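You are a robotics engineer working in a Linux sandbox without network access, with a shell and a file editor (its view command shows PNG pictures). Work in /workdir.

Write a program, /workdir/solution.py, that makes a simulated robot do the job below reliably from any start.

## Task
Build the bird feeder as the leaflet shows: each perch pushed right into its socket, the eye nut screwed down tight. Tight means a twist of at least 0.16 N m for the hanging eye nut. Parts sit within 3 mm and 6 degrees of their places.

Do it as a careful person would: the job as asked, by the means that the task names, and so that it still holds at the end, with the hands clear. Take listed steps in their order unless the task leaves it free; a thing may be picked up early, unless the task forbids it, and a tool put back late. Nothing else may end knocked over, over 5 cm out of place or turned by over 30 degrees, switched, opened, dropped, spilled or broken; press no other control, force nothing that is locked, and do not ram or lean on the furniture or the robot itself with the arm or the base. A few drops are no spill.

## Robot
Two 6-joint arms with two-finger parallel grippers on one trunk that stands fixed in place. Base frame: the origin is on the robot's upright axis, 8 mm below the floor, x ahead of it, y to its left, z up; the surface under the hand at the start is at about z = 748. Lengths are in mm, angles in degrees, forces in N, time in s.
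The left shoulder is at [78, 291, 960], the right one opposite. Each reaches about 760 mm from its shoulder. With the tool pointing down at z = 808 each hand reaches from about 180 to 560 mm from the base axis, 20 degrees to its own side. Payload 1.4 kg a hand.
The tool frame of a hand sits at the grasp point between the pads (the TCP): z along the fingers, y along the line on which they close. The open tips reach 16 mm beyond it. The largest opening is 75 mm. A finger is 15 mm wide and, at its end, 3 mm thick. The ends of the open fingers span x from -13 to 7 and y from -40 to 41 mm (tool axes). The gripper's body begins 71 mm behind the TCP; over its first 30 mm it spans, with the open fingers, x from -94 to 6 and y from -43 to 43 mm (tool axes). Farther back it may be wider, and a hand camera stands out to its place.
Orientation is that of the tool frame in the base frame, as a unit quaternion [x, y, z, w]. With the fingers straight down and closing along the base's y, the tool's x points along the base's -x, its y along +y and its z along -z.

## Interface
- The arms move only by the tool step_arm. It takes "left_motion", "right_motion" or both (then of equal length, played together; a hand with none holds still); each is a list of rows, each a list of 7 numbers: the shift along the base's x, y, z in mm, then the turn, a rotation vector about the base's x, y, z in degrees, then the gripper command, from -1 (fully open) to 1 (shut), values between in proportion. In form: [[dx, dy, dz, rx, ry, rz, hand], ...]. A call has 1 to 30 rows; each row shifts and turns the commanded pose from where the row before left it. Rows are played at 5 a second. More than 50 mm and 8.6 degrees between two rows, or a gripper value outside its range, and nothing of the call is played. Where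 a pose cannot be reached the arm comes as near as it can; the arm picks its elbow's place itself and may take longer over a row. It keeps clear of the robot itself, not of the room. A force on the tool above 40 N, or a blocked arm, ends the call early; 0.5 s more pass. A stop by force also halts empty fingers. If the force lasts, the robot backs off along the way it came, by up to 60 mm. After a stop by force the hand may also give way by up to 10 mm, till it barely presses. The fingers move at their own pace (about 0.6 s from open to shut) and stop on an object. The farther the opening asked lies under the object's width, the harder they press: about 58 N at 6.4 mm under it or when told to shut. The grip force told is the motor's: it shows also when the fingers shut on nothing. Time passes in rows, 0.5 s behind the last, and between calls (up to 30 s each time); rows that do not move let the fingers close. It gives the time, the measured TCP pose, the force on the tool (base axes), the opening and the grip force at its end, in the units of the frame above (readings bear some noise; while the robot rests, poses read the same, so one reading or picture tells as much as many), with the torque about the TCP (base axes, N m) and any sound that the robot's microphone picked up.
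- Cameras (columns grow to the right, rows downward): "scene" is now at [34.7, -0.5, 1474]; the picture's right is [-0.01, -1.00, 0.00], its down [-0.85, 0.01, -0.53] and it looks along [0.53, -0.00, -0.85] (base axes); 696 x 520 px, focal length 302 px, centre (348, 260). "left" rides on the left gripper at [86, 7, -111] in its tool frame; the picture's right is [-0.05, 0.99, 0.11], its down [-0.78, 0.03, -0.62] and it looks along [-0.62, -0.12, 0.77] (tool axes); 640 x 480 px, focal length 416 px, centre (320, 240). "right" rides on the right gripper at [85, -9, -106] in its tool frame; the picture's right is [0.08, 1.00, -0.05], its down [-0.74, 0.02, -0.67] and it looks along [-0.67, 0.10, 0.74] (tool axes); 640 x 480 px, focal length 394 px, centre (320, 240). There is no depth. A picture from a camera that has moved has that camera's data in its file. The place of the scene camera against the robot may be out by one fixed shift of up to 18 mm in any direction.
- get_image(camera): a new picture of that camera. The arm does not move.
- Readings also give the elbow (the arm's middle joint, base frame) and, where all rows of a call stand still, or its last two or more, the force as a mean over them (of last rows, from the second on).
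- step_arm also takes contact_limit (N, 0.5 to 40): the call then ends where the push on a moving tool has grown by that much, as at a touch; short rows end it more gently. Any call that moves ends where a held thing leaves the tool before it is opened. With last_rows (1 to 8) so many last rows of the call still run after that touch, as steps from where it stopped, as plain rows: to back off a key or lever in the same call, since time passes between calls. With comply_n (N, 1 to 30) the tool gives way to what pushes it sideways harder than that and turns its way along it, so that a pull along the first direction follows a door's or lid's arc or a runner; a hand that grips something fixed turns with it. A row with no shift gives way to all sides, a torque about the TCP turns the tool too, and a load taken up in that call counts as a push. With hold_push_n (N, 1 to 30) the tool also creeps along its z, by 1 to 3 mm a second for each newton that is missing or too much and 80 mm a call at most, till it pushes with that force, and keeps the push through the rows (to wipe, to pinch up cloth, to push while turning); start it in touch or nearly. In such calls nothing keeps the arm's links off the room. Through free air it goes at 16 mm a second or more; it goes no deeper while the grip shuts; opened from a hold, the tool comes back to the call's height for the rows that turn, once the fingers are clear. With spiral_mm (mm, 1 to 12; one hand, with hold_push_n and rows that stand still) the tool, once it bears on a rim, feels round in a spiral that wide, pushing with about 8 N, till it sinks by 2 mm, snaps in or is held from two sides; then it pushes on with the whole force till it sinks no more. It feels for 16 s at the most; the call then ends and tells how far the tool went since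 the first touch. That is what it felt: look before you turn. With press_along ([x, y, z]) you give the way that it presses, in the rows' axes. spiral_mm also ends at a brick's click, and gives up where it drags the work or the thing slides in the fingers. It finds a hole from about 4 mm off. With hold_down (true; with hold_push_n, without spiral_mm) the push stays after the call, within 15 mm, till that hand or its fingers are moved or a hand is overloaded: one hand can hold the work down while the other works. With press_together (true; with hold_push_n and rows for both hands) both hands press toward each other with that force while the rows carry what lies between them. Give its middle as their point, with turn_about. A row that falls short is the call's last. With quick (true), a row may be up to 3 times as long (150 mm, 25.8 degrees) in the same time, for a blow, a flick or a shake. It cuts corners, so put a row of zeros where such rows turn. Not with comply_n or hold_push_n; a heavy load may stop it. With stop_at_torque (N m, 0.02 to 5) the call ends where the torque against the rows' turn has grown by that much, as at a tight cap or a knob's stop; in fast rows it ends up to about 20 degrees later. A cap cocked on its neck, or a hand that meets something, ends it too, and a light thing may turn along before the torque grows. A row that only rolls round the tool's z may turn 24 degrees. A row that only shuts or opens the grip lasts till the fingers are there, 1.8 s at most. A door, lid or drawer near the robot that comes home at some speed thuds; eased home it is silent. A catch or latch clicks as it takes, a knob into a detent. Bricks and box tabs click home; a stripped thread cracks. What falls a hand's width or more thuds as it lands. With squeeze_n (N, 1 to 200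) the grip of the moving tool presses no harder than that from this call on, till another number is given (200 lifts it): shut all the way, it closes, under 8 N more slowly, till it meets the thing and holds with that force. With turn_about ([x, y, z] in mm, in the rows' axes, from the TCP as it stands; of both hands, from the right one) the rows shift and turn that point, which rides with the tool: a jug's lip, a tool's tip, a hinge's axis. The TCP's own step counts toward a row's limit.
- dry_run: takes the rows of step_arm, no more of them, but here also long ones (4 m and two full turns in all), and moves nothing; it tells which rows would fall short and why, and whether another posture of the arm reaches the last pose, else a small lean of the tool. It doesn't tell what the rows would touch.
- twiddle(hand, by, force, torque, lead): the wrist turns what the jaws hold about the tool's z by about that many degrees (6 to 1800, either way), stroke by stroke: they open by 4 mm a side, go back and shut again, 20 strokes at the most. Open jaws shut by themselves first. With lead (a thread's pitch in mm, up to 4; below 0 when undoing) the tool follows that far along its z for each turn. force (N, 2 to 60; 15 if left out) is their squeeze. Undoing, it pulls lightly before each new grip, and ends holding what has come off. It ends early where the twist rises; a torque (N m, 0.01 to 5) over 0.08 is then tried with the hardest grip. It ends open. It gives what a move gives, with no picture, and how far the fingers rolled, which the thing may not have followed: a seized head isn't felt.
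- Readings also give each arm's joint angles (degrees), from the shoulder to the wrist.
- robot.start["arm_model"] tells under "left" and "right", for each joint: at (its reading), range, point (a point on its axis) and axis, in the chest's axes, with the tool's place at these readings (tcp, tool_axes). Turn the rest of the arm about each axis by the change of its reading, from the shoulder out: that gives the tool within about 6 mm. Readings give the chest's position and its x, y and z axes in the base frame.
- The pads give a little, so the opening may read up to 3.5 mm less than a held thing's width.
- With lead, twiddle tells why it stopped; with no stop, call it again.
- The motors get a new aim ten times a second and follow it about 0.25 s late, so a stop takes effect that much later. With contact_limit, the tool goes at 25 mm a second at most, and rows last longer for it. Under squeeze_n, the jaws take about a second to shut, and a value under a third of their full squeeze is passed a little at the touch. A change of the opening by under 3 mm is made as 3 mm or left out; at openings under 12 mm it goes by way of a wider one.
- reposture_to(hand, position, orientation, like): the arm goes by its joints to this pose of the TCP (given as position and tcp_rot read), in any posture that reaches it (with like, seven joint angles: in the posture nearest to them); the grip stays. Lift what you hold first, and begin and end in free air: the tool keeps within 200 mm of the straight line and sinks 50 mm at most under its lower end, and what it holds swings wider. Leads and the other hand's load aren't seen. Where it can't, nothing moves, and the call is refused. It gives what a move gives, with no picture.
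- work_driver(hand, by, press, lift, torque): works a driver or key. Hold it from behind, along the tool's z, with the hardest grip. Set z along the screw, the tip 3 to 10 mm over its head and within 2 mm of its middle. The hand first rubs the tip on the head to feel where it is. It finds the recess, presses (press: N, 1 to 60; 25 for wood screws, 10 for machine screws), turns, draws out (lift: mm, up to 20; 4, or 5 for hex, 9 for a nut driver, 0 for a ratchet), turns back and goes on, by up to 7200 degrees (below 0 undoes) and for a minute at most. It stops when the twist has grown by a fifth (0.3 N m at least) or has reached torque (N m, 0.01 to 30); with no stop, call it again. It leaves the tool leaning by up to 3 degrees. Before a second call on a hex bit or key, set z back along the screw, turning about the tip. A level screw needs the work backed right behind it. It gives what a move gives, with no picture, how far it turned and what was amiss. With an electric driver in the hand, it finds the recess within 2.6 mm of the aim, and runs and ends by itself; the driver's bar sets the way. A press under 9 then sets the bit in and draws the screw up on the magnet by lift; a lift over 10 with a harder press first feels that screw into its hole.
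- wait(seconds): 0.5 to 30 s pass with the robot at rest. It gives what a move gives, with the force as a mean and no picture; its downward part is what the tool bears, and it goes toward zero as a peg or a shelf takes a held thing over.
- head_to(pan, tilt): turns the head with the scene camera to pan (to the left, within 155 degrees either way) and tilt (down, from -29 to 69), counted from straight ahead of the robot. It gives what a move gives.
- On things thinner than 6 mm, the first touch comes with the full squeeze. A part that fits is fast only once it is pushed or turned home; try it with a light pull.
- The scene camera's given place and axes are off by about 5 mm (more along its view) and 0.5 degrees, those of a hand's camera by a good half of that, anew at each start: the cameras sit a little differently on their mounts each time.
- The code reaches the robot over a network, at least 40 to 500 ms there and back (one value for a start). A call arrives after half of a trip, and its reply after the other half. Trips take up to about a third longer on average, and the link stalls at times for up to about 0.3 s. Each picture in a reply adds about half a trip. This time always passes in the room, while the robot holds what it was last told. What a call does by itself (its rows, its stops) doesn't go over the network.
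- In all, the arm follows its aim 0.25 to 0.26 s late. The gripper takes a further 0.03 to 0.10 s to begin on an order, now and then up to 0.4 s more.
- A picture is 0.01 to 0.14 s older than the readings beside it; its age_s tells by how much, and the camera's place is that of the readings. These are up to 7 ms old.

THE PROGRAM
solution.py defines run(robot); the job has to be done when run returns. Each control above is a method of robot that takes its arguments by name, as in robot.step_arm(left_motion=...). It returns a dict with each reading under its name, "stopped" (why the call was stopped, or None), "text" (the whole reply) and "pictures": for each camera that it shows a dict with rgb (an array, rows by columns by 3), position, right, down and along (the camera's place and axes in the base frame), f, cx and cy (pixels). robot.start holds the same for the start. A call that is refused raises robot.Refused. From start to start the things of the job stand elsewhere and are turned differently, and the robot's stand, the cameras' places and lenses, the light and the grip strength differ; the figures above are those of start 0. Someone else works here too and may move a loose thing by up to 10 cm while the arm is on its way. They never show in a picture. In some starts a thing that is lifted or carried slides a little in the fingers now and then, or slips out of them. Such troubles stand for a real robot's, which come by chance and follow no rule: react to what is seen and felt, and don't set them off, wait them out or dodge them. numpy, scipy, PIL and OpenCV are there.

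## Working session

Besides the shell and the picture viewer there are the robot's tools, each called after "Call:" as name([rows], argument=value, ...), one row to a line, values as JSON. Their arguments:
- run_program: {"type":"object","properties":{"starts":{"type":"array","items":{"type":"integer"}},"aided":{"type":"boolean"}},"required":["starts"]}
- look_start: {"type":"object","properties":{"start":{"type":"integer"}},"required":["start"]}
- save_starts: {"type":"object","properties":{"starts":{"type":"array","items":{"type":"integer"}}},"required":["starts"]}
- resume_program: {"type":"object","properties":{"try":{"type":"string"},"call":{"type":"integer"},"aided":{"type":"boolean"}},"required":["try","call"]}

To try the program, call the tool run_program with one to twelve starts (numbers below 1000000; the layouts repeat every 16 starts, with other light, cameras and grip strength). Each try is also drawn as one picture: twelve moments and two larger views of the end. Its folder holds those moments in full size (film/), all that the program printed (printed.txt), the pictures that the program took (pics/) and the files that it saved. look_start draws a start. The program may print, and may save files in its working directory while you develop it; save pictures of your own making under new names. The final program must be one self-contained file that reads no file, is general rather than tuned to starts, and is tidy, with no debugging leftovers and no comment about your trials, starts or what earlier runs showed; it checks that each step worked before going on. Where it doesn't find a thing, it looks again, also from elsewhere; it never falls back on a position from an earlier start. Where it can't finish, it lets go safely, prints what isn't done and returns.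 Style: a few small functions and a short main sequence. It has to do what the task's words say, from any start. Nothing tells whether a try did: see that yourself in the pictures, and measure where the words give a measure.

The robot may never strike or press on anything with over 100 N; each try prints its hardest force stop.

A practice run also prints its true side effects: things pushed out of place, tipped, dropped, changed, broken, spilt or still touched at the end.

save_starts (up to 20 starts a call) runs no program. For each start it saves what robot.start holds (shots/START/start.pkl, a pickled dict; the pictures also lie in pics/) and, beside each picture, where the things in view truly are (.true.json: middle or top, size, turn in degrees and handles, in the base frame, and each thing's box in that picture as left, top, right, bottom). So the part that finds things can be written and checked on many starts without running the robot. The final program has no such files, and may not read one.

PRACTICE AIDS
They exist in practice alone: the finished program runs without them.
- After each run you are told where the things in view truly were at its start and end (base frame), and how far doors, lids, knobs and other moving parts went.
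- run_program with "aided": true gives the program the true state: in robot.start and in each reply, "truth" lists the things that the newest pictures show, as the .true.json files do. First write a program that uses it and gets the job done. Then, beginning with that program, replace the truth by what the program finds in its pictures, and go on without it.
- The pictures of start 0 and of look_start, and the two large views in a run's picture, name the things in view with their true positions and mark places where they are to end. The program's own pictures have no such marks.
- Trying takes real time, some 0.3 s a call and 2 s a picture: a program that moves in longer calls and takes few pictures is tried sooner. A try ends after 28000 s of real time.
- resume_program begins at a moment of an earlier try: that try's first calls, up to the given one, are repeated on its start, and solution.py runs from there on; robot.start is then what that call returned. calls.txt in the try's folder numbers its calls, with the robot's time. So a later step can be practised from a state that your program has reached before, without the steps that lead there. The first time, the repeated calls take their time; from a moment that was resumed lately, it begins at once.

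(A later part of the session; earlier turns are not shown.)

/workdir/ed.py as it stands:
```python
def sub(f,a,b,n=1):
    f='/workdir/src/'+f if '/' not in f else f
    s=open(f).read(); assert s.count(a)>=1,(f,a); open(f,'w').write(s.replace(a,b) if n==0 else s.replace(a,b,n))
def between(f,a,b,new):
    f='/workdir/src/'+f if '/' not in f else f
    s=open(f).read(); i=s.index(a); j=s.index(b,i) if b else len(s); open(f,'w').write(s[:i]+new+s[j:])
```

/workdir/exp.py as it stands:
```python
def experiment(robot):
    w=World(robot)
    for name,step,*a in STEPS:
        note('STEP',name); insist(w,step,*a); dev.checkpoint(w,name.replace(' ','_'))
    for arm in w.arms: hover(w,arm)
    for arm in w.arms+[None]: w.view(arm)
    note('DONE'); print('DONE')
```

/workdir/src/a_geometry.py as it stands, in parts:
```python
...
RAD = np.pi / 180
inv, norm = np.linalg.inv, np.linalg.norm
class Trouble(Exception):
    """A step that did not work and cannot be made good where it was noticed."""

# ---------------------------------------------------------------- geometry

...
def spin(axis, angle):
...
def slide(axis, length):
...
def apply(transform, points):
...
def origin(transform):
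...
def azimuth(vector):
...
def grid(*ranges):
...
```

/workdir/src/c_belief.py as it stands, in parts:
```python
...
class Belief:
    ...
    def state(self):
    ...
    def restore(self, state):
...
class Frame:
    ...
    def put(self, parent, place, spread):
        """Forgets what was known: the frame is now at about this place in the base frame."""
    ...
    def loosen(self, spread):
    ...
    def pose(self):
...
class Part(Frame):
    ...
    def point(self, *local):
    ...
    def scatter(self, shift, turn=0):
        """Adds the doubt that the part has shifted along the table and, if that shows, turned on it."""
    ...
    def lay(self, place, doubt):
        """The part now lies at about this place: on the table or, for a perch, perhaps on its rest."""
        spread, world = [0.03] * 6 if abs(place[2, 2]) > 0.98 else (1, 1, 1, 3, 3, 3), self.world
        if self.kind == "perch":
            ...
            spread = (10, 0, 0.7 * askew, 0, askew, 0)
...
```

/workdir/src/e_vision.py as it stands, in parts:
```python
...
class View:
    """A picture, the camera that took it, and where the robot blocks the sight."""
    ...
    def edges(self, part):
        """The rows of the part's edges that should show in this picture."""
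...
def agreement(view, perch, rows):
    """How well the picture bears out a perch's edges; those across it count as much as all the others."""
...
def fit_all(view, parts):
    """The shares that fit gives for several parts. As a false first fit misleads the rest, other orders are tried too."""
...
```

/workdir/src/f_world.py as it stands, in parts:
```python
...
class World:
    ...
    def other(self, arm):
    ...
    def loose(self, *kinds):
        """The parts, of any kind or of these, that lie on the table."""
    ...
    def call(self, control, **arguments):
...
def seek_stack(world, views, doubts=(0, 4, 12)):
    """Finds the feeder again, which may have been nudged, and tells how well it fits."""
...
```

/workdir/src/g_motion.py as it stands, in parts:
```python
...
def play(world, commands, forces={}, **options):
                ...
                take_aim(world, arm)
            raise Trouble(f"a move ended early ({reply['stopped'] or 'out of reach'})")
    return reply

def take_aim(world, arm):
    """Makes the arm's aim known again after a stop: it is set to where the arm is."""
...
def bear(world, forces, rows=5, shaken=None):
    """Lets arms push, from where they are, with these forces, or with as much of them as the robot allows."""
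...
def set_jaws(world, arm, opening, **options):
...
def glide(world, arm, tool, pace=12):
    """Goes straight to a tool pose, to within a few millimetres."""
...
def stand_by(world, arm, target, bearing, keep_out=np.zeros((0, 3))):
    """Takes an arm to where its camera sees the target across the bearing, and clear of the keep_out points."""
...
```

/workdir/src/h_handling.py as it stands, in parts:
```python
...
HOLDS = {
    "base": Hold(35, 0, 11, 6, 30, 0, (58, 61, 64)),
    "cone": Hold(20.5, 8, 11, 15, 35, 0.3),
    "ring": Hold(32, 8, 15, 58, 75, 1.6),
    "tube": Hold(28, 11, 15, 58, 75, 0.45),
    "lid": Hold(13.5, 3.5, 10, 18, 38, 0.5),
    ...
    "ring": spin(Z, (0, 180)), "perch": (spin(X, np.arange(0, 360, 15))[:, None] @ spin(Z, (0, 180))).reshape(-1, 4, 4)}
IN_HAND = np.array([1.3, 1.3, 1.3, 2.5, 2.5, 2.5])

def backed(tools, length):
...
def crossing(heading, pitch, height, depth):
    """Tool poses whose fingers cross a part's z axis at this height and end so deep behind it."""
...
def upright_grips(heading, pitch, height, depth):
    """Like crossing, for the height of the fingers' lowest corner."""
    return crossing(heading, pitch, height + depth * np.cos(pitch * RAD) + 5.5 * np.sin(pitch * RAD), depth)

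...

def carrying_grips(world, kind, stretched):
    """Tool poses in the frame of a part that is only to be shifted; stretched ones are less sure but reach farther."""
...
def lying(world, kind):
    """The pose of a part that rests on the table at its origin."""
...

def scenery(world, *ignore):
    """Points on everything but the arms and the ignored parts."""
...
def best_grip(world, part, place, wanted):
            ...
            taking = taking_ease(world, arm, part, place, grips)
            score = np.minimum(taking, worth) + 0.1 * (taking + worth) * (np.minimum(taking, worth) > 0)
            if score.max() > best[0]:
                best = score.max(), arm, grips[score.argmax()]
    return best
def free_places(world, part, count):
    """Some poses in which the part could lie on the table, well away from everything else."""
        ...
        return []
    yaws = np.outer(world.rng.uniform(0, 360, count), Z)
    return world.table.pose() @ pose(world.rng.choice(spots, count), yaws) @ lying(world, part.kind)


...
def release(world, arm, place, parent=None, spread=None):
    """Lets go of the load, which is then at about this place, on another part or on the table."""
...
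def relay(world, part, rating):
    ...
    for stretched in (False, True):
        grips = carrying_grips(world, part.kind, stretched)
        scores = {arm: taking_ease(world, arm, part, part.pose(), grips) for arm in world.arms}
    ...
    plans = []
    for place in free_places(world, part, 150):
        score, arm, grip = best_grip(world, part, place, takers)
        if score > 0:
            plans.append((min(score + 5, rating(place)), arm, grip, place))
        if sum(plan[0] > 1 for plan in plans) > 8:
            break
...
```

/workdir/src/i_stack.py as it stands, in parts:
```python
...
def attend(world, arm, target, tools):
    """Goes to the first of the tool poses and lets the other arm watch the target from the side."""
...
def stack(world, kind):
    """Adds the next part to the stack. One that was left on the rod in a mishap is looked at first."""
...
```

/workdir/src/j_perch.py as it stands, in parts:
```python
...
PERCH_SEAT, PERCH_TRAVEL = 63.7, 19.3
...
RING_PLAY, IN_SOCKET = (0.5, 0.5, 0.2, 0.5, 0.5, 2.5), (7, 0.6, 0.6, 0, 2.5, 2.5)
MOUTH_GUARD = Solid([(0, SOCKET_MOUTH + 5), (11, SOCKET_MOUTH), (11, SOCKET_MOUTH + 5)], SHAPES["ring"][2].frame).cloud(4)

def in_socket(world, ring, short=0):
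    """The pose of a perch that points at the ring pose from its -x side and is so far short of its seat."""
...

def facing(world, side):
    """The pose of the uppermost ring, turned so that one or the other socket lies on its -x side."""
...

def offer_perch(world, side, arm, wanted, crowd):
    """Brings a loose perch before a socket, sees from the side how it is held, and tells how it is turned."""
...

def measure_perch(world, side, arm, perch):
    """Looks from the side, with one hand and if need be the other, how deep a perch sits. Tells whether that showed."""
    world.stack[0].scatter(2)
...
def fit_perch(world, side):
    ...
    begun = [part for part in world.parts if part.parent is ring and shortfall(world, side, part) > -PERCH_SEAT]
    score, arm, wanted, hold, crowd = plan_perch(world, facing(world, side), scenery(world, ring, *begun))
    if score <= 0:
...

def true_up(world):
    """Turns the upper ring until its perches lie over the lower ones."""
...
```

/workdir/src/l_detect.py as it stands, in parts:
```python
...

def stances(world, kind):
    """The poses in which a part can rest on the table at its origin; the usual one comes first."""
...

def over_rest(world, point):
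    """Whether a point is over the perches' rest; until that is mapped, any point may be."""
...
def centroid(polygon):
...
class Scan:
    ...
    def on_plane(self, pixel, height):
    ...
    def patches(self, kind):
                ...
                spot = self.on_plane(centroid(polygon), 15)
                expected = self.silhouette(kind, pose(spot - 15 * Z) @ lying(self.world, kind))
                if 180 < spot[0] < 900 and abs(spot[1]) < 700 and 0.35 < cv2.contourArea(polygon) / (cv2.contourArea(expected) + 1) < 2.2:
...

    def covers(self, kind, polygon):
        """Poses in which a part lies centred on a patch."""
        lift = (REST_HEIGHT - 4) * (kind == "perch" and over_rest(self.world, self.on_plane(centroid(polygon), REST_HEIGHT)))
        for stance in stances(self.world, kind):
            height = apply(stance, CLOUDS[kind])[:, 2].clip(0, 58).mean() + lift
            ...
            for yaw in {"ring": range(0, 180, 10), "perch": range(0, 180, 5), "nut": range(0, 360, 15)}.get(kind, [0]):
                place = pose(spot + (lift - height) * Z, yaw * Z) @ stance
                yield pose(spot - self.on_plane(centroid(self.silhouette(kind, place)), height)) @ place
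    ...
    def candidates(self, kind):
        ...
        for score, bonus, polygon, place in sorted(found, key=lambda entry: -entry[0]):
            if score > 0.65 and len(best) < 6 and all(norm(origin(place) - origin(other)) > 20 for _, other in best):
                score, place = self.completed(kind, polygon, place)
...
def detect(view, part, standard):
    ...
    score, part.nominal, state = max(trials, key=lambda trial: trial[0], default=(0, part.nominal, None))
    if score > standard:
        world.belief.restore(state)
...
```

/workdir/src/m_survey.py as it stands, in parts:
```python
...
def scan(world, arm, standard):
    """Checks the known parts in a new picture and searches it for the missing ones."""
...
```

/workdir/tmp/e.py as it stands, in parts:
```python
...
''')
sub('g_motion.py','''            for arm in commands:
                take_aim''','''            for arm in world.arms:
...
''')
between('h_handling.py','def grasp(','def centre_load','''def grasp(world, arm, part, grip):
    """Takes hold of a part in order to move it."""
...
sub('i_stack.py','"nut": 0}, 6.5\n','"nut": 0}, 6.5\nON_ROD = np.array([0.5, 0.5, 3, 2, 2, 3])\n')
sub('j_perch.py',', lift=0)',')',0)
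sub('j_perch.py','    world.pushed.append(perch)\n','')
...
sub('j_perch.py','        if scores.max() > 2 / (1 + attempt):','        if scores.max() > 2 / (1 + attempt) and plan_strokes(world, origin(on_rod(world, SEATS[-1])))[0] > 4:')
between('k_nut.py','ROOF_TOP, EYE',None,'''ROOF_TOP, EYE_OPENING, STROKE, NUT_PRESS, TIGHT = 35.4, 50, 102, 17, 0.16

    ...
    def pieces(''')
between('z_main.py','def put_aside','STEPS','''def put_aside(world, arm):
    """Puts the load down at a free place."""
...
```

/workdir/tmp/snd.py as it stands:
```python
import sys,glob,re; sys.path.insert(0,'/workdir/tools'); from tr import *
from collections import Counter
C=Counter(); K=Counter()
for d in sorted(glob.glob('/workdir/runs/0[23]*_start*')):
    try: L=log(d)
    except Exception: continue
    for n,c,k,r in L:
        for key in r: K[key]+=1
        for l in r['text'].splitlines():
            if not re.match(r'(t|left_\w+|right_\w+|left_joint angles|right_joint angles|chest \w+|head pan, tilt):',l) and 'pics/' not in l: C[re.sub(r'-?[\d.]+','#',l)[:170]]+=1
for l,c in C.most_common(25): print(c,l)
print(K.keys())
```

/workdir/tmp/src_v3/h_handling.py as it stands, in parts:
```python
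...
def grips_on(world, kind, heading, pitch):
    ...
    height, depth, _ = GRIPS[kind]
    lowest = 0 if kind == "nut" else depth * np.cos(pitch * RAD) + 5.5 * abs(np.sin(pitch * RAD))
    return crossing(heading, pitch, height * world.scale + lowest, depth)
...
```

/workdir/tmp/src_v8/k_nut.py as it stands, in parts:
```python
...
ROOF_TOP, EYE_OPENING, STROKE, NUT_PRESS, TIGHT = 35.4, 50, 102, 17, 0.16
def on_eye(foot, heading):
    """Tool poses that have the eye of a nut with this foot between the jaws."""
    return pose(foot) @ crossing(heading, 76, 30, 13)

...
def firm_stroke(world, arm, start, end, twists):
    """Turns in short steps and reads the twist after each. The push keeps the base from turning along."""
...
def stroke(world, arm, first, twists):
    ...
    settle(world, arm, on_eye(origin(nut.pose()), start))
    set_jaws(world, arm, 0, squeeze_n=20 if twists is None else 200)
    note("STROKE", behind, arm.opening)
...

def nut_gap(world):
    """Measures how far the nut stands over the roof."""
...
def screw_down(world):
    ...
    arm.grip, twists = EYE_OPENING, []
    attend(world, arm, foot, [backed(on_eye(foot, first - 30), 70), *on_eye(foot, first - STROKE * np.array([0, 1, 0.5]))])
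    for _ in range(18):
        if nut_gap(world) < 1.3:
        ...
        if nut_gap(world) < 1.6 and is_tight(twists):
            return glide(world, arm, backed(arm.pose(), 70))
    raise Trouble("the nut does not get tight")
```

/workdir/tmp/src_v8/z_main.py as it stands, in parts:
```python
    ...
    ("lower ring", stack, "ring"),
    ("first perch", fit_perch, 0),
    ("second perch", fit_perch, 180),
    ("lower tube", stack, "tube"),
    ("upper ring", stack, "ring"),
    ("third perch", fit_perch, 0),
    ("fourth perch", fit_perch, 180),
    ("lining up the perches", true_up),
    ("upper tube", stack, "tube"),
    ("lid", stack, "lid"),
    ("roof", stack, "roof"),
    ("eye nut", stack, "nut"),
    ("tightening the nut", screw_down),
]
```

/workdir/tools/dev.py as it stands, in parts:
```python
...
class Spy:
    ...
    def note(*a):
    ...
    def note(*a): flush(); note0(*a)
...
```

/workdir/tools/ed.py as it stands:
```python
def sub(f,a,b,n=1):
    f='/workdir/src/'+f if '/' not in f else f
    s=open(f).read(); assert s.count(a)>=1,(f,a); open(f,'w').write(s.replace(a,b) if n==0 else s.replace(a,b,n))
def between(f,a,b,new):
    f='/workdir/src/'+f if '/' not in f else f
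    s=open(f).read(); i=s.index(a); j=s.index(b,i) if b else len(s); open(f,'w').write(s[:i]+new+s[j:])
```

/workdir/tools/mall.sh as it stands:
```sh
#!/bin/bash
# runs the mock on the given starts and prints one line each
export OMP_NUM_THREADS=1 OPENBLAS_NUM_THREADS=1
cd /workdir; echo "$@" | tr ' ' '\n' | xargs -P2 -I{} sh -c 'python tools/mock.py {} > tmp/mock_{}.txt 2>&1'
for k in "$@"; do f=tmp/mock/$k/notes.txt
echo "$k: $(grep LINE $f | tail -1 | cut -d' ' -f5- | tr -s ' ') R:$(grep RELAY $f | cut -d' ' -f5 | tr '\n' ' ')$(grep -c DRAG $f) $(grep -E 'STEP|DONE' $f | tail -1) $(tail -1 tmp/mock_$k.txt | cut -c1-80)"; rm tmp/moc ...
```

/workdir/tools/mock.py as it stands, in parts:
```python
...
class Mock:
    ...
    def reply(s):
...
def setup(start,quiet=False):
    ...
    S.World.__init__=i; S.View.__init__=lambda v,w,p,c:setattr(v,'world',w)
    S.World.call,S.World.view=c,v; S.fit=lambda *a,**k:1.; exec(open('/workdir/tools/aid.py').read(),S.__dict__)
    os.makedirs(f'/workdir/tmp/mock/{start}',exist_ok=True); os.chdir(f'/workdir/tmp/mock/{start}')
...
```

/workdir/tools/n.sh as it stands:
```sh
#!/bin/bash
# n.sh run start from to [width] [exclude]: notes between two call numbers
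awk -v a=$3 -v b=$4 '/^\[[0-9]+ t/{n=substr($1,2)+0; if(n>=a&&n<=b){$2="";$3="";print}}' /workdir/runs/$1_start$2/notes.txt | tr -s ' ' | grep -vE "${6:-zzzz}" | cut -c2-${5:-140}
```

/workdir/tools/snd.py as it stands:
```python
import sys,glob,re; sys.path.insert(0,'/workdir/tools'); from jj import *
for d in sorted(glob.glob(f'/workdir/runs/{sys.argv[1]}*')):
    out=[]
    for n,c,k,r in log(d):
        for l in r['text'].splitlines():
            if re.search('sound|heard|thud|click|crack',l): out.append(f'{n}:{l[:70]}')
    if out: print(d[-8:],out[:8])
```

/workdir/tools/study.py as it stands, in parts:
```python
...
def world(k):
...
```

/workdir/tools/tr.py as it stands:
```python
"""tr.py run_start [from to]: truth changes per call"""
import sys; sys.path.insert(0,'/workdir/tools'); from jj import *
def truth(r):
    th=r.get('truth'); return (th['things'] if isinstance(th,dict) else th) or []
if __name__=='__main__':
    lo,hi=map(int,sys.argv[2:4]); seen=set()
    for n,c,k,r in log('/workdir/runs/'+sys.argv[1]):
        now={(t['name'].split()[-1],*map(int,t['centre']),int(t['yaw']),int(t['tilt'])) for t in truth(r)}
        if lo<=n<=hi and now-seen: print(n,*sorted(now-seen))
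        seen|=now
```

```bash
cd /workdir && python - <<'EOF'
import sys; sys.path.insert(0,'/workdir/tools'); from refit import *; from tr import truth
for n,c,k,r in log('/workdir/runs/036_start41'):
    if n==899:
        for t in truth(r):
            if 'wooden' in t['name']: print({a:t[a] for a in ('centre','yaw','tilt','foot_top_z')})
EOF
tools/n.sh 036 41 900 1000 150 'look|settle|seek|found|twist' | cut -c1-150 | head -14; tools/n.sh 036 41 424 481 150 'settle|seek|found|pressed|thrust' | cut -c1-110 | head -32;  tools/n.sh 036 41 294 302 150 'look|seek|found' | cut -c1-150 
```

```text
{'centre': [601.0, -4.0, 766.0], 'yaw': -83.0, 'tilt': 23, 'foot_top_z': [759.0, 773.0]}
{'centre': [600.0, -4.0, 859.0], 'yaw': -81.0, 'tilt': 3, 'foot_top_z': [853.0, 865.0]}
{'centre': [620.0, -129.0, 859.0], 'yaw': -80.0, 'tilt': 68, 'foot_top_z': [852.0, 866.0]}
{'centre': [618.0, -129.0, 766.0], 'yaw': -82.0, 'tilt': 23, 'foot_top_z': [759.0, 774.0]}
920 gap 0.91
922 STROKE 103.44 29.1
936 gap 0.79
940 STROKE 54.13 5.5
953 gap 0.79
954 STOPPED None ['right hand out of reach, approached as far as the arm can: row 6 (row 6: the arm would meet the other arm; short by 11.0 mm and 0.
956 TROUBLE a move ended early (out of reach)
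956 Traceback (most recent call last):
425 look424 left base:.88/7 ring:.66/4 tube:.96/10 ring:.93/2
425 look425 right base:.68/4 ring:.51/5 tube:.69/14 ring:.90/3
425 look425 right perch:.97/1
425 look424 left perch:.82/4
425 watch [ 0.7 -2.2 0.66 -1.15 0.3 0.57]
428 look427 left base:.86/19 ring:.56/6 tube:.99/5 ring:.95/2
428 look428 right base:.68/7 ring:.45/4! tube:.92/4 ring:.90/6
428 look428 right perch:.97/0
428 look427 left perch:.80/0
428 watch [ 0.64 -2.07 0.89 -1.27 0.21 0.47]
433 look432 left base:.86/4 ring:.64/3 tube:.99/30 ring:.93/2
433 look433 right base:.70/3 ring:.43/3! tube:.94/0 ring:.90/5
433 look433 right perch:1.00/0
433 look432 left perch:.82/0
433 watch [ 0.88 -2.11 0.92 -1.6 0.26 0.57]
433 line up [ 0.42 -6.61 0.93]
438 entered 0.71 [-1.16 -0.95 -4.05]
441 look440 left base:.93/10 ring:.52/6 tube:.95/16 ring:.90/14
441 look441 right base:.67/9! ring:.58/0 tube:.92/3 ring:.90/6
441 look441 right perch:.98/2
441 look440 left perch:.82/5
441 watch [ 1.5 -1.95 1.3 -1.45 0.32 0.45]
446 look445 left base:.85/8 ring:.61/3 tube:.97/17 ring:.91/6
446 look446 right base:.49/11! ring:.60/2 tube:.96/5 ring:.90/1
446 look446 right
446 look445 left perch:.79/0
446 watch [ 1.41 -1.97 1.5 -1.47 0.22 0.52]
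446 line up [ 2.19 -4.51 2.11]
451 look450 left base:.86/3 ring:.61/3 tube:.99/1 ring:.92/5
451 look451 right base:.45/14! ring:.57/0 tube:.96/0 ring:.91/1
451 look451 right
451 look450 left perch:.83/0
296 watch [-0.64 0.46 -0.12 -0.27 0.08 -0.51]
299 watch [-0.93 1.19 0.03 -0.47 0.04 -0.5 ]
300 LAG [-10.72 -5.09 -23.15 -1.48 3.56 -0.32]
301 TROUBLE the right arm is held back
```

```bash
cd /workdir && grep -h " pushed" runs/0[0-3]*/notes.txt 2>/dev/null | awk '{print $NF}' | grep -v ']' | sort -n | uniq -c | tail -4 | tr '\n' ' '; python tools/snd.py 036 | cut -c1-150 | head -14; tools/n.sh 036 26 84 93 120 'seek|found'; python tools/tr.py 036_start26 84 93 | cut -c1-200; grep -n -m3 "TROUBLE" runs/036_start34/notes.txt | cut -c1-100;  grep -n -B3 -A1 -m2 "shift the nut" runs/036_start28/notes.txt | cut -c1-100; grep "RELAY nut" runs/036_start28/notes.txt
```

```text
      1 7.68       4 9.6      68 12.0 _start24 ['234:heard: thud, thud']
_start30 ['483:heard: thud']
85 look84 right ring:.90/11
85 settle [ 0. -1.55 0.46 0.07 0.16 -0.14]
87 look86 right ring:.93/8
87 settle [ 0.26 -2.19 -6.08 -0.1 0.28 -0.1 ]
88 settle [ 1.76 0.71 6.13 0.16 -0.2 -0. ]
89 settle [ 1.4 1.72 7.9 0.33 -0.59 -0.19]
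89 grip ring 74.9 [ 1.4 1.72 7.9 0.33 -0.59 -0.19]
92 TROUBLE the jaws missed the ring
59:[90 t181 w216] TROUBLE a tube is nowhere to be seen
281:[339 t683 w741] TROUBLE the jaws missed the perch
344:[390 t795 w855] TROUBLE the jaws missed the perch
789-[542 t1064 w1784] PLACED roof [ 0.2  -0.61 -0.88] 0.17 -90.39
790-[542 t1064 w1784] CHECKPOINT roof call 542
791-[542 t1064 w1784] STEP eye nut
792:[542 t1064 w1784] TROUBLE there is no way to shift the nut
793-[547 t1080 w1796]   look547 scene base:.65/1 ring:.57/0 tube:.85/4 ring:.93/0 roof:.95/2
--
799-[551 t1085 w1802]   look551 scene base:.62/0 ring:.63/0 tube:.80/0 ring:.96/0 roof:.95/0
800-[551 t1085 w1802] seek base [0.79] 
801-[553 t1088 w1805]   look551 scene base:.62/0 roof:.94/0 ring:.63/0 ring:.92/0 tube:.82/0 perch:.
802:[553 t1088 w1805] TROUBLE there is no way to shift the nut
803-[558 t1093 w1809]   look558 scene base:.63/0 ring:.57/0 tube:.81/0 ring:.94/0 roof:.94/0
```

```bash
cd /workdir && for d in runs/01[2-9]* runs/02[0-68]*; do f=$(ls $d/notes.txt $d/printed.txt 2>/dev/null); echo "$d: $(cat $f | grep -iE 'push|home|pull' | head -8 | cut -c1-90 | tr -s ' ' | tr '\n' ';' | cut -c1-420)"; done; grep -n "TROUBLE" runs/036_start34/notes.txt | cut -c1-90 | tail -8
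```

```text
runs/012_start3: 
runs/013_start3: 
runs/014_start3: 
runs/015_start3: 
runs/016_start3: 
runs/017_start3: 
runs/017_start4: 
runs/018_start3: 
runs/019_start3: 
runs/020_start3: 
runs/021_start3: 
runs/022_start3: 
runs/023_start3: [331 t409 w40] pull nut [ 3.36 -5.5 4.2 ] 19.35 F [-0.3, 0.4, -3.3] T [0.0, 0.09, 0.0] w;
runs/024_start3: 
runs/025_start3: 
runs/026_start3: 
runs/028_start3: 
59:[90 t181 w216] TROUBLE a tube is nowhere to be seen
281:[339 t683 w741] TROUBLE the jaws missed the perch
344:[390 t795 w855] TROUBLE the jaws missed the perch
480:[481 t983 w1045] TROUBLE a ring is nowhere to be seen
500:[502 t1029 w1089] TROUBLE the jaws missed the perch
604:[583 t1211 w1280] TROUBLE the jaws missed the perch
624:[604 t1263 w1329] TROUBLE the jaws missed the perch
```

```bash
cd /workdir && tools/n.sh 036 26 76 84 120 'seek|found|look'; python tools/ov.py 036_start26 84 86 -k 240,260,1040,960 -s 0.6 -c 2
```

```text
76 seat [ 2.97 -1.21 2.05 0.34 -0.99 -0.04]
81 PLACED cone [-0.26 -0.07 -0.14] 0.68 -109.97
81 CHECKPOINT cone call 81
81 STEP lower ring
81 RELAY ring 8.29 right [ 510. -150. 749.43] 15.24 9
```

View /workdir/tmp/m.png

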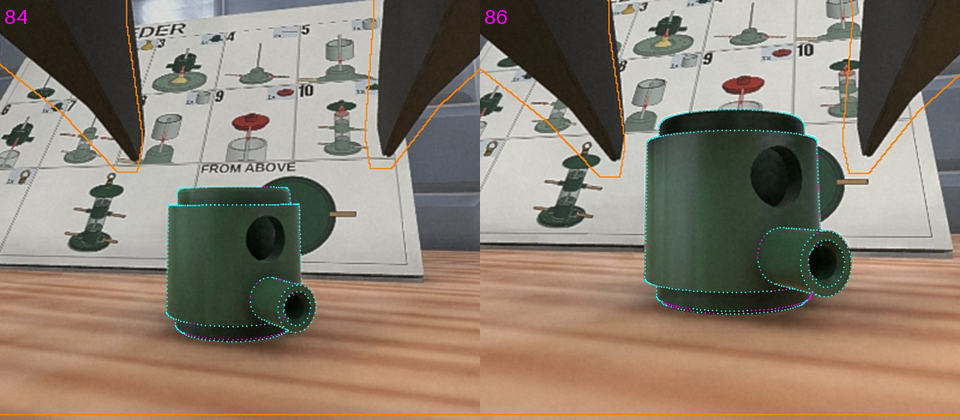

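```bash
cd /workdir && for d in runs/01[4-9]* runs/02[0-2]*; do echo "$d: $(cat $d/notes.txt $d/printed.txt 2>/dev/null | grep -v look | cut -d' ' -f4 | sort | uniq -c | sort -rn | head -9 | awk '{printf "%s ",$2}')"; done; grep -h -iE " (in|press|seat|firm)[a-z]* .*F " runs/01[4-9]*/notes.txt runs/02[0-2]*/notes.txt | cut -c1-150 | head -20
```

```text
runs/014_start3: in line CHECKPOINT grip grasp end [np.float64(42.561382693487175), 
runs/015_start3: [array([ 
runs/016_start3: (0, (10, (-10, grip grasp [-4.7, [-3.4, 45 30 
runs/017_start3: right left  [[ [[-0.04 
runs/017_start4: right left  [[ [[-0.15 
runs/018_start3: in line CHECKPOINT stand grip grasp end 
runs/019_start3: line in CHECKPOINT stand grip grasp end 
runs/020_start3:  "solution.py", "/workdir/exp.py", call Traceback 
runs/021_start3:  perch get 12 0 "solution.py", "/workdir/exp.py", call [-0.77 
runs/022_start3: line thrust [2.9, 0.0, stand in grip grasp CHECKPOINT 
```

```bash
cd /workdir && cat > tmp/e1.py <<'EOF'
from ed import *
import re
# E: nut
sub('a_geometry.py','''# ---------------------------------------------------------------- geometry''','''class Slip(Trouble):
    """The jaws have lost their hold."""


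# ---------------------------------------------------------------- geometry''')
sub('g_motion.py','''            raise Trouble(f"a move ended early ({reply['stopped'] or 'out of reach'})")
''','''            reason = reply["stopped"] or "out of reach"
            raise (Slip if "left the tool" in reason else Trouble)(f"a move ended early ({reason})")
''')
sub('k_nut.py','76, 30, 13)','76, 30, 15)')
between('k_nut.py','''    set_jaws(world, arm, 0, squeeze_n=20''','def nut_gap','''    with suppress(Slip):
        set_jaws(world, arm, 0, squeeze_n=20 if twists is None else 200)
        note("STROKE", behind, arm.opening)
        if arm.opening > 3 and twists is None:
            bear(world, {arm: -1.5 * Z}, 1)
            glide(world, arm, on_eye(origin(nut.pose()), first - STROKE))
            bear(world, {arm: 0}, 1)
        elif arm.opening > 3:
            firm_stroke(world, arm, start, first - STROKE, twists)
    yaw = azimuth(arm.pose()[:3, 2]) - STROKE * (arm.opening > 15)
    nut.put(world.stack[0], pose(nut.point(0, 0, -0.25), yaw * Z), (0.3, 0.3, 0.5, 0.2, 0.2, 2 if arm.opening > 3 else 30))
    set_jaws(world, arm, EYE_OPENING)


''')
sub('k_nut.py','''    attend(world, arm, foot, [backed(on_eye(foot, first - 30), 70), *on_eye(foot, first - STROKE * np.array([0, 1, 0.5]))])
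    for _ in range(18):''','''    tools = on_eye(foot, first - STROKE * np.array([0.3, 0, 1, 0.5]))
    attend(world, arm, foot, [*backed(tools, 70), *tools])
    for _ in range(20):''')
sub('k_nut.py','''            return glide(world, arm, backed(arm.pose(), 70))
''','''            with suppress(Trouble):
                glide(world, arm, backed(arm.pose(), 70))
            return
''')
# H
sub('h_handling.py','''(np.minimum(taking, worth) > 0)
''','''(np.minimum(taking, worth) > 0)
            score *= world.rng.uniform(1 - 0.15 * world.retries, 1, len(score))
''')
# F
between('l_detect.py','def stances(','def over_rest','')
between('h_handling.py','def carrying_grips(','def scenery(','''def carrying_grips(world, part, stretched):
    """Tool poses in the frame of a part that is only to be shifted; stretched ones are less sure but reach farther."""
    if part.kind == "nut":
        heading, pitch = grid((-15, 0, 15, 75, 105, 165, 180, 195, 255, 285) if stretched else (90, 270), (0, 20, 35, 45, 50))
        middle = slide(Y, (-22 + 14 * abs(np.sin(heading * RAD))) * world.scale)
        return inv(stances(world, "nut")[0]) @ middle @ upright_grips(heading, pitch, 1, 8)
    if part.kind == "perch":
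        return crossing(*grid((0, 180), (0, 20, 40)), 0, 7)
    hold, pitches = HOLDS[part.kind], (-112, -90, -55, -40, 40, 52, 62, 90, 112) if tipped(part) else (0, 20, 40, 52, 58, 63, 67)
    height, depth = (hold.height + hold.headroom, 6) if stretched else (hold.height, hold.depth)
    return upright_grips(*grid(np.arange(0, 360, 10), pitches), height * world.scale, depth)


def stances(world, kind):
    """The poses in which a part can rest on the table at its origin: the usual one, then those after a fall."""
    heights, tilts, rolls = np.transpose(STANCES.get(kind, [(0, 0, 0)]))
    return slide(Z, heights * world.scale) @ spin(X, tilts) @ spin(Z, rolls)


def tipped(part):
    return part.pose()[2, 2] < 0.7


''')
sub('h_handling.py','''IN_HAND = ''','''# The height, tilt and roll with which parts can rest on the table.
STANCES = {"nut": [(13.9, 106, 0)], "perch": [(4, 0, 0)], "cone": [(0, 0, 0), (20.1, 112, 0)],
           "tube": [(0, 0, 0), (28.9, 90, 0)], "ring": [(0, 0, 0), (28.8, 90, -22), (28.8, 90, 22)]}
IN_HAND = ''')
sub('h_handling.py','5.5 * np.sin(pitch * RAD)','5.5 * abs(np.sin(pitch * RAD))')
sub('h_handling.py','carrying_grips(world, part.kind, stretched)','carrying_grips(world, part, stretched)')
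sub('h_handling.py','''    yaws = np.outer(world.rng.uniform(0, 360, count), Z)
    return world.table.pose() @ pose(world.rng.choice(spots, count), yaws) @ lying(world, part.kind)
''','''    places = world.table.pose() @ pose(world.rng.choice(spots, count), np.outer(world.rng.uniform(0, 360, count), Z))
    return places @ world.rng.choice(stances(world, part.kind)[:None if tipped(part) else 1], count)
''')
sub('h_handling.py','for place in free_places(world, part, 150):\n        score','for place in free_places(world, part, 400):\n        score')
sub('h_handling.py','plans.append((min(score + 5, rating(place)), arm','plans.append((min(score + 5, rating(place)) * (1 + 2 * (place[2, 2] > 0.7)), arm')
sub('h_handling.py','plan[0] > 1 for plan','plan[0] > 2 for plan')
sub('c_belief.py','else (1, 1, 1, 3, 3, 3), self.world','else (1, 1, 1, 3, 3, 3 + 7 * (self.kind == "ring")), self.world')
sub('l_detect.py','lying(self.world, kind))','stances(self.world, kind)[0])')
between('l_detect.py','''        for stance in stances(self.world, kind):''','''                place = pose(spot + (lift''','''        for stance in self.stances(kind):
            height = apply(stance, CLOUDS[kind])[:, 2].clip(0, 58).mean() + lift
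            spot = self.on_plane(centroid(polygon), height)
            for yaw in range(0, 360, 15) if stance[2, 2] < 0.7 else range(0, 180, {"ring": 10, "perch": 5}.get(kind, 180)):
''')
sub('l_detect.py','''    def covers(''','''    def stances(self, kind):
        """Parts are taken to have fallen over only once the work has begun."""
        return stances(self.world, kind)[:None if self.world.stack else 1]

    def covers(''')
sub('l_detect.py','''len(best) < 6 and all(norm(origin(place) - origin(other)) > 20 for _, other in best):''',
'''len(best) < 6 * len(self.stances(kind)) and all(
                    norm(origin(place) - origin(other)) > 20 or place[:3, 2] @ other[:3, 2] < 0.7 for _, other in best):''')
sub('l_detect.py','''    if score > standard:''','''    if score > standard + 0.4 * (view.camera is world.head and len(scan.stances(part.kind)) > 1):''')
# G + droop: sockets numbered 0..3
s=open('src/j_perch.py').read()
a=s.index('def facing'); s=s[:a]+re.sub(r'\bside([,)])',r'socket\1',s[a:]).replace('from the socket, with','from the side, with'); open('src/j_perch.py','w').write(s)
between('j_perch.py','def facing','def offer_perch','''def ring_of(world, socket):
    return world.stack[2 if socket < 2 else 4]


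def facing(world, socket):
    """The pose of a ring, turned so that this one of the four sockets lies on its -x side."""
    return ring_of(world, socket).pose() @ spin(Z, 180 * socket)


def shortfall(world, socket, perch):
    """By how much a perch stands farther out of a socket than it should."""
    return -(inv(in_socket(world, facing(world, socket))) @ perch.pose())[0, 3]


def perches_in(world, socket):
    return [part for part in world.parts if part.parent is ring_of(world, socket) and shortfall(world, socket, part) > -PERCH_SEAT]


''')
sub('j_perch.py','MOUTH_GUARD =','DROOP = pose(-1.3 * Z, -3.5 * Y)\nMOUTH_GUARD =')
between('j_perch.py','def measure_perch','''    score, arm, wanted, hold, crowd = plan''','''def measure_perch(world, socket, perch):
    """Looks from the side, with one hand and if need be the other, how deep a perch sits. Tells whether that showed."""
    ring = ring_of(world, socket)
    world.stack[0].scatter(2)
    ring.loosen(RING_PLAY)
    for arm in sorted(world.arms, key=lambda arm: origin(arm.mount) @ facing(world, socket)[:3, 0]):
        stand_by(world, arm, origin(perch.pose()), azimuth(perch.pose()[:3, 0]))
        view = world.view(arm)
        seek_stack(world, [view])
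        perch.put(ring, in_socket(world, facing(world, socket)) @ DROOP, IN_SOCKET)
        before, share = world.belief.state(), fit_all(view, [perch])[perch] or 0
        note("PERCHED", shortfall(world, socket, perch), azimuth(ring.pose()[:3, 0]), share and agreement(view, perch, view.edges(perch)))
        if share > 0.7 and agreement(view, perch, view.edges(perch)) > 0.55 and shortfall(world, socket, perch) > -2.5:
            return True
        world.belief.restore(before)
    return False


def fit_perch(world, socket):
    """Pushes a perch into a socket while the other hand holds the ring against the push."""
    ring, begun = ring_of(world, socket), perches_in(world, socket)
''')
sub('j_perch.py','spin(Z, socket) @ hold','spin(Z, 180 * socket) @ hold')
sub('j_perch.py','release(world, arm, in_socket(world, facing(world, socket)), ring','release(world, arm, in_socket(world, facing(world, socket)) @ DROOP, ring')
sub('j_perch.py','measure_perch(world, socket, arm, perch)','measure_perch(world, socket, perch)')
sub('j_perch.py','def true_up','''def check_perch(world, socket):
    """Pushes a perch in again if it has worked loose."""
    if not all(not measure_perch(world, socket, perch) or shortfall(world, socket, perch) < 2.4
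               for perch in perches_in(world, socket)) or not perches_in(world, socket):
        fit_perch(world, socket)


def true_up''')
between('j_perch.py','''    if not all(not measure''','def true_up','''    for perch in perches_in(world, socket):
        if not measure_perch(world, socket, perch) or shortfall(world, socket, perch) < 2.4:
            return
    fit_perch(world, socket)


''')
between('z_main.py','    ("first perch"',None,'''    ("first perch", fit_perch, 0),
    ("second perch", fit_perch, 1),
    ("lower tube", stack, "tube"),
    ("upper ring", stack, "ring"),
    ("third perch", fit_perch, 2),
    ("fourth perch", fit_perch, 3),
    ("lining up the perches", true_up),
    ("upper tube", stack, "tube"),
    ("lid", stack, "lid"),
    ("roof", stack, "roof"),
    ("eye nut", stack, "nut"),
    ("tightening the nut", screw_down),
    *[(f"checking perch {socket + 1}", check_perch, socket) for socket in range(4)],
]
''')
EOF
PYTHONPATH=$PYTHONPATH:/workdir python tmp/e1.py; grep -n "lying(" src/*.py; grep -n "socket" src/j_perch.py | grep '"""' | cut -c1-150; time tools/mall.sh 0 1 2 3 4 5 6 7
```

```text
29:    """Score, pushing arm, its wanted grips, the other's hold and all obstacles, for the -x socket of a ring pose."""
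107:    """The pose of a ring, turned so that this one of the four sockets lies on its -x side."""
112:    """By how much a perch stands farther out of a socket than it should."""
121:    """Brings a loose perch before a socket, sees from the side how it is held, and tells how it is turned."""
137:    """Takes hold of a perch that sticks in its socket, and tells how it is turned."""
147:    """Slides the perch down its socket and pushes it firmly home, shaking it so that it doesn't jam."""
180:    """Pushes a perch into a socket while the other hand holds the ring against the push."""
0: 80 [0 0 0 0 0 0 1 0 5 3 4 0 0 0 0 0 0 0] R:0 [61 t128 w5] STEP first perch AttributeError: 'View' object has no attribute 'camera'
1: 100 [0 0 0 0 0 0 0 4 7 6 7 7 4 2 0 0 0 0] R:0 [61 t125 w6] STEP first perch AttributeError: 'View' object has no attribute 'camera'
2: 80 [0 0 1 0 0 0 0 2 3 0 0 0 0 2 0 0 0 0] R:0 [62 t135 w5] STEP first perch AttributeError: 'View' object has no attribute 'camera'
3: 100 [0 0 0 0 0 0 0 4 4 4 5 5 2 0 0 0 0 0] R:0 [60 t123 w6] STEP first perch AttributeError: 'View' object has no attribute 'camera'
4: 140 [0 0 0 0 0 0 0 0 0 0 0 0 0 0 3 2 0 0] R:0 [64 t134 w4] STEP first perch AttributeError: 'View' object has no attribute 'camera'
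5: 100 [1 0 0 0 0 1 2 3 2 1 4 4 0 0 0 0 2 0] R:0 [62 t128 w6] STEP first perch AttributeError: 'View' object has no attribute 'camera'
6: 100 [1 0 1 0 0 0 0 5 5 6 7 6 5 2 0 0 0 0] R:0 [61 t125 w7] STEP first perch AttributeError: 'View' object has no attribute 'camera'
7: 70 [0 0 0 0 0 0 3 5 0 0 1 0 0 0 0 0 0 0] R:0 [61 t128 w5] STEP first perch AttributeError: 'View' object has no attribute 'camera'
real	0m27.476s
user	0m52.512s
sys	0m0.640s
```

```bash
cd /workdir && cat runs/022_start3/notes.txt runs/022_start3/printed.txt 2>/dev/null | grep -v look | tail -22 | cut -c1-150 | tr -s ' '; cat > tmp/e1.py <<'EOF'
from ed import *
sub('./tools/mock.py',"S.fit=lambda *a,**k:1.;","S.fit=S.agreement=lambda *a,**k:1.; S.View.edges=lambda *a:[];")
EOF
PYTHONPATH=$PYTHONPATH:/workdir python tmp/e1.py; time tools/mall.sh 0 1 2 3 4 5 6 7 8 9 10 11 12 13 14 15
```

```text
[298 t370 w30] fetch nut 3.39 left 56.77 76.0
[298 t370 w30] stand by 40 390 20 0.52
[304 t381 w37] grasp err [-4.13 1.23 0.79 0.63 0.1 -0.1 ]
[305 t383 w39] grip 19.2 [-5.79 -1. -1.01 -0.42 0.86 0.07]
[307 t385 w41] in hand True [ 2.65 -2.77 -0.02 1.44 1.62 2.8 ]
[309 t393 w50] line up 1 gap 20.74 [-2.96 -0.13 0. ] False
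[310 t394 w51] line up 1 gap 7.82 [-1.57 -0.15 0. ] False
[311 t395 w52] line up 1 gap 4.42 [0.06 0.85 0. ] False
[312 t396 w53] line up 1 gap 4.07 [0.22 0.4 0. ] False
[314 t396 w55] line up 1 gap 4.59 [-0.36 -0.39 0. ] True
[314 t396 w55] CHECKPOINT lined call 314
[314 t396 w55] [('base', [531.0, 53.0, 877.0], 102.0, 0), (' lid', [532.0, 53.0, 962.0], 161.0, 0), ('roof', [532.0, 53.0, 974.0], -153.0, 0), (' nut'
[317 t398 w57] thrust 5.59 [ 0.61 0.01 -0.25] [ 0.01 -0.01 1. ] [-1.0, -0.2, 0.3] [('base', [531.0, 53.0, 877.0], 102.0, 0), (' nut', [531.0, 52.0,
chest axes: [[1.0, 0.0, 0.0], [0.0, 1.0, 0.0], [0.0, 0.0, 1.0]]
head pan, tilt: [2.9, 48.3]
[320 t399 w63] thrust 2 [ 2.02 0.07 -1.3 ] [ 0.01 -0.02 1. ] [-3.0, 1.3, 0.7] [('base', [531.0, 53.0, 877.0], 102.0, 0), (' nut', [532.0, 52.0, 102
chest axes: [[1.0, 0.0, 0.0], [0.0, 1.0, 0.0], [0.0, 0.0, 1.0]]
head pan, tilt: [2.9, 48.3]
[323 t401 w70] thrust 2 [ 2.64 0.37 -1.22] [ 0.01 -0.02 1. ] [-3.5, 1.3, 0.3] [('base', [531.0, 53.0, 877.0], 102.0, 0), (' nut', [532.0, 52.0, 102
chest axes: [[1.0, 0.0, 0.0], [0.0, 1.0, 0.0], [0.0, 0.0, 1.0]]
head pan, tilt: [2.9, 48.3]
[323 t401 w70] CHECKPOINT on call 323
0: 80 [0 0 0 0 0 0 1 0 5 3 4 0 0 0 0 0 0 0] R:nut 0 [560 t1067 w17] DONE 
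1: 100 [0 0 0 0 0 0 0 4 7 6 7 7 4 2 0 0 0 0] R:nut 0 [554 t1090 w20] DONE 
2: 80 [0 0 1 0 0 0 0 2 3 0 0 0 0 2 0 0 0 0] R:nut 0 [554 t1071 w22] DONE 
3: 100 [0 0 0 0 0 0 0 4 4 4 5 5 2 0 0 0 0 0] R:nut 0 [561 t1090 w16] DONE 
4: 140 [0 0 0 0 0 0 0 0 0 0 0 0 0 0 3 2 0 0] R:nut 0 [334 t660 w11] STEP eye nut sol.Trouble: there is no free way for the left arm
5: 100 [1 0 0 0 0 1 2 3 2 1 4 4 0 0 0 0 2 0] R:nut 0 [560 t1059 w18] DONE 
6: 100 [1 0 1 0 0 0 0 5 5 6 7 6 5 2 0 0 0 0] R:nut 0 [553 t1054 w19] DONE 
7: 70 [0 0 0 0 0 0 3 5 0 0 1 0 0 0 0 0 0 0] R:nut 0 [553 t1069 w18] DONE 
8: 80 [0 0 0 0 0 1 4 5 6 1 1 3 0 0 0 0 1 0] R:tube nut 0 [576 t1114 w15] DONE 
9: 90 [0 0 0 0 0 0 2 2 4 5 0 0 0 0 0 0 0 0] R:ring ring tube 0 [575 t1102 w18] DONE 
10: 80 [0 0 0 0 0 0 0 0 3 2 1 0 2 2 1 0 0 0] R:nut 0 [551 t1063 w19] DONE 
11: 110 [0 0 0 0 0 0 0 2 0 0 3 4 1 0 0 0 0 0] R:0 [531 t998 w12] DONE 
12: 60 [1 0 0 0 0 2 3 2 1 0 1 0 0 0 0 0 0 1] R:0 [544 t1061 w16] DONE 
13: 100 [0 0 0 0 0 0 4 5 5 5 5 5 3 0 0 0 0 0] R:0 [526 t1003 w14] DONE 
14: 110 [0 0 0 0 0 0 0 0 0 3 0 4 2 2 0 0 0 0] R:nut 0 [543 t1017 w15] DONE 
15: 120 [0 0 1 0 1 0 0 0 0 2 0 0 2 0 0 0 0 0] R:nut 1 [559 t1062 w16] DONE 
real	2m39.678s
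user	5m13.149s
sys	0m2.011s
```

```bash
cd /workdir && grep -vE "look|settle|seek|watch" tmp/mock/4/notes.txt | tail -14 | cut -c1-120; grep "CHECKPOINT lower_ring" runs/036_start22/notes.txt; cat > exp.py <<'EOF'
def experiment(robot):
    w,_=dev.restore(robot,'/workdir/runs/036_start22/ck_lower_ring.pkl'); w.rest=None
    orig=push_home
    def report(tag,arm):
        r=w.robot.last; txt=[l for l in r['text'].splitlines() if 'heard' in l]; F=[np.round(r[a.name+'_contact_force']) for a in (arm,w.other(arm))]
        w.view(arm); th=w.robot.any['truth']; th=th['things'] if isinstance(th,dict) else th
        near=lambda name,p:min([x for x in th if x['name']==name],key=lambda x:norm(x['centre']-p))
        p=near('wooden perch',origin(arm.pose())); g=near('port ring',origin(arm.pose()))
        print(tag,round(norm(arm.force)),round(norm((np.array(p['centre'])-g['centre'])[:2])/w.scale,1),p['centre'],g['centre'],F,txt,r['stopped'])
    def push(world,socket,arm,turn):
        orig(world,socket,arm,turn); holder,way=world.other(arm),facing(world,socket)[:3,0]; report('after 12',arm)
        set_jaws(world,arm,0,squeeze_n=200)
        for F in (20,30):
            bear(world,{arm:F*way,holder:-22*Z-F*way},20,arm); report(f'bear {F}',arm)
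        r=world.call('step_arm',**{arm.name+'_motion':[[0,0,0,0,0,0,1]]*20},hold_push_n=30,press_along=way.tolist()); print(r['text'].splitlines()[0][:200]); report('hold push',arm)
        for a in w.arms: take_aim(world,a)
        report('relaxed',arm)
        for F in (3,6,10):
            bear(world,{arm:-F*way,holder:-10*Z+F*way},10); report(f'pull {F}',arm)
        raise SystemError('end')
    globals()['push_home']=push
    fit_perch(w,0)
EOF
```

```text
[319 t629 w11] grip roof 21.11 [ 0.02  0.03 -0.03  0.   -0.   -0.  ]
[322 t641 w11] stand by -70 300 5 0.64
[329 t655 w11] seat [-0.    0.01 -1.95 -0.    0.    0.  ]
[334 t660 w11] PLACED roof [0. 0. 0.] 0.0 40.0
[334 t660 w11] STEP eye nut
[334 t660 w13] RELAY nut 5.4 left [ 460.   -160.    755.34] 9.37 30
[343 t684 w13] grip nut 18.23 [ 0.04 -0.04 -0.03 -0.    0.    0.  ]
[351 t695 w13] FETCH nut 5.4 right 99.37 76.0
[352 t697 w21] TROUBLE there is no free way for the left arm
[354 t699 w29] TROUBLE there is no free way for the left arm
[356 t702 w36] TROUBLE there is no free way for the left arm
[358 t705 w43] TROUBLE there is no free way for the left arm
[360 t708 w51] TROUBLE there is no free way for the left arm
[362 t711 w58] TROUBLE there is no free way for the left arm
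[103 t249 w299] CHECKPOINT lower_ring call 103
```

Call:
resume_program(try="036_start22", call=103, aided=true)

```text
start 22: the program ran to its end; ended at 399 s after 80 calls; force stops 0; side effects: bf ring2 is still touched; bf perch4 is still touched; picture: runs/037_start22/film.png
truly, at the start (base frame, mm): feeder base middle [468.0, 106.0, 863.0], turned -19.0 degrees; seed cone middle [470.0, 240.0, 761.0], turned 110.0 degrees; port ring middle [494.0, 347.0, 772.0], turned -8.0 degrees; wooden perch middle [367.0, -160.0, 760.0], turned 83.0 degrees; wooden perch middle [406.0, -157.0, 760.0], turned 83.0 degrees; seed tube middle [371.0, 282.0, 768.0], turned 53.0 degrees; port ring middle [569.0, 298.0, 772.0], turned -104.0 degrees; wooden perch middle [442.0, -161.0, 760.0], turned -97.0 degrees; wooden perch middle [478.0, -165.0, 760.0], turned -97.0 degrees; seed tube middle [388.0, 447.0, 768.0], turned 16.0 degrees; tube lid middle [482.0, -275.0, 756.0], turned -40.0 degrees; rain roof middle [588.0, -110.0, 761.0], turned -44.0 degrees; hanging eye nut middle [706.0, -214.0, 752.0], turned -15.0 degrees; perch rest middle [424.0, -159.0, 752.0], turned -97.0 degrees
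truly, at the end (base frame, mm): feeder base middle [471.0, 105.0, 863.0], turned -20.0 degrees; seed cone middle [471.0, 105.0, 765.0], turned 119.0 degrees; port ring middle [494.0, 347.0, 772.0], turned -8.0 degrees; wooden perch middle [367.0, -160.0, 760.0], turned 83.0 degrees; wooden perch middle [406.0, -157.0, 760.0], turned 83.0 degrees; seed tube middle [371.0, 282.0, 768.0], turned 53.0 degrees; port ring middle [470.0, 105.0, 777.0], turned -80.0 degrees; wooden perch middle [442.0, -161.0, 760.0], turned -97.0 degrees; wooden perch middle [481.0, 45.0, 765.0], turned -81.0 degrees; seed tube middle [388.0, 447.0, 768.0], turned 16.0 degrees; rain roof middle [588.0, -110.0, 761.0], turned -44.0 degrees; hanging eye nut middle [706.0, -214.0, 752.0], turned -15.0 degrees; perch rest middle [424.0, -159.0, 752.0], turned -97.0 degrees; leaflet middle [791.0, 94.0, 881.0], turned -85.0 degrees
after 12 0 63.6 [480.0, 44.0, 764.0] [470.0, 105.0, 777.0] [array([ 5.,  2., -1.]), array([-1.,  2.,  0.])] [] None
bear 20 20 62.6 [480.0, 45.0, 764.0] [470.0, 105.0, 777.0] [array([  8., -16.,   0.]), array([ 0., 15., 19.])] [] None
bear 30 19 62.6 [480.0, 45.0, 764.0] [470.0, 105.0, 777.0] [array([  4., -18.,   0.]), array([-4., 18., 15.])] [] None
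t: 380.3
hold push 19 63.5 [479.0, 44.0, 765.0] [470.0, 105.0, 777.0] [array([ -3., -26.,   1.]), array([-4., 18., 15.])] [] None
relaxed 0 63.5 [479.0, 44.0, 765.0] [470.0, 105.0, 777.0] [array([ -3., -26.,   1.]), array([-4., 18., 15.])] [] None
pull 3 1 62.6 [480.0, 45.0, 765.0] [470.0, 105.0, 777.0] [array([ -4., -26.,   2.]), array([-2., 18., 16.])] [] None
pull 6 4 62.6 [480.0, 45.0, 765.0] [470.0, 105.0, 777.0] [array([  8., -16.,  -0.]), array([-3., 16., 20.])] [] None
pull 10 10 62.8 [481.0, 45.0, 765.0] [470.0, 105.0, 777.0] [array([14., -5., -4.]), array([-1., 11., 22.])] [] None
SystemError: end
```

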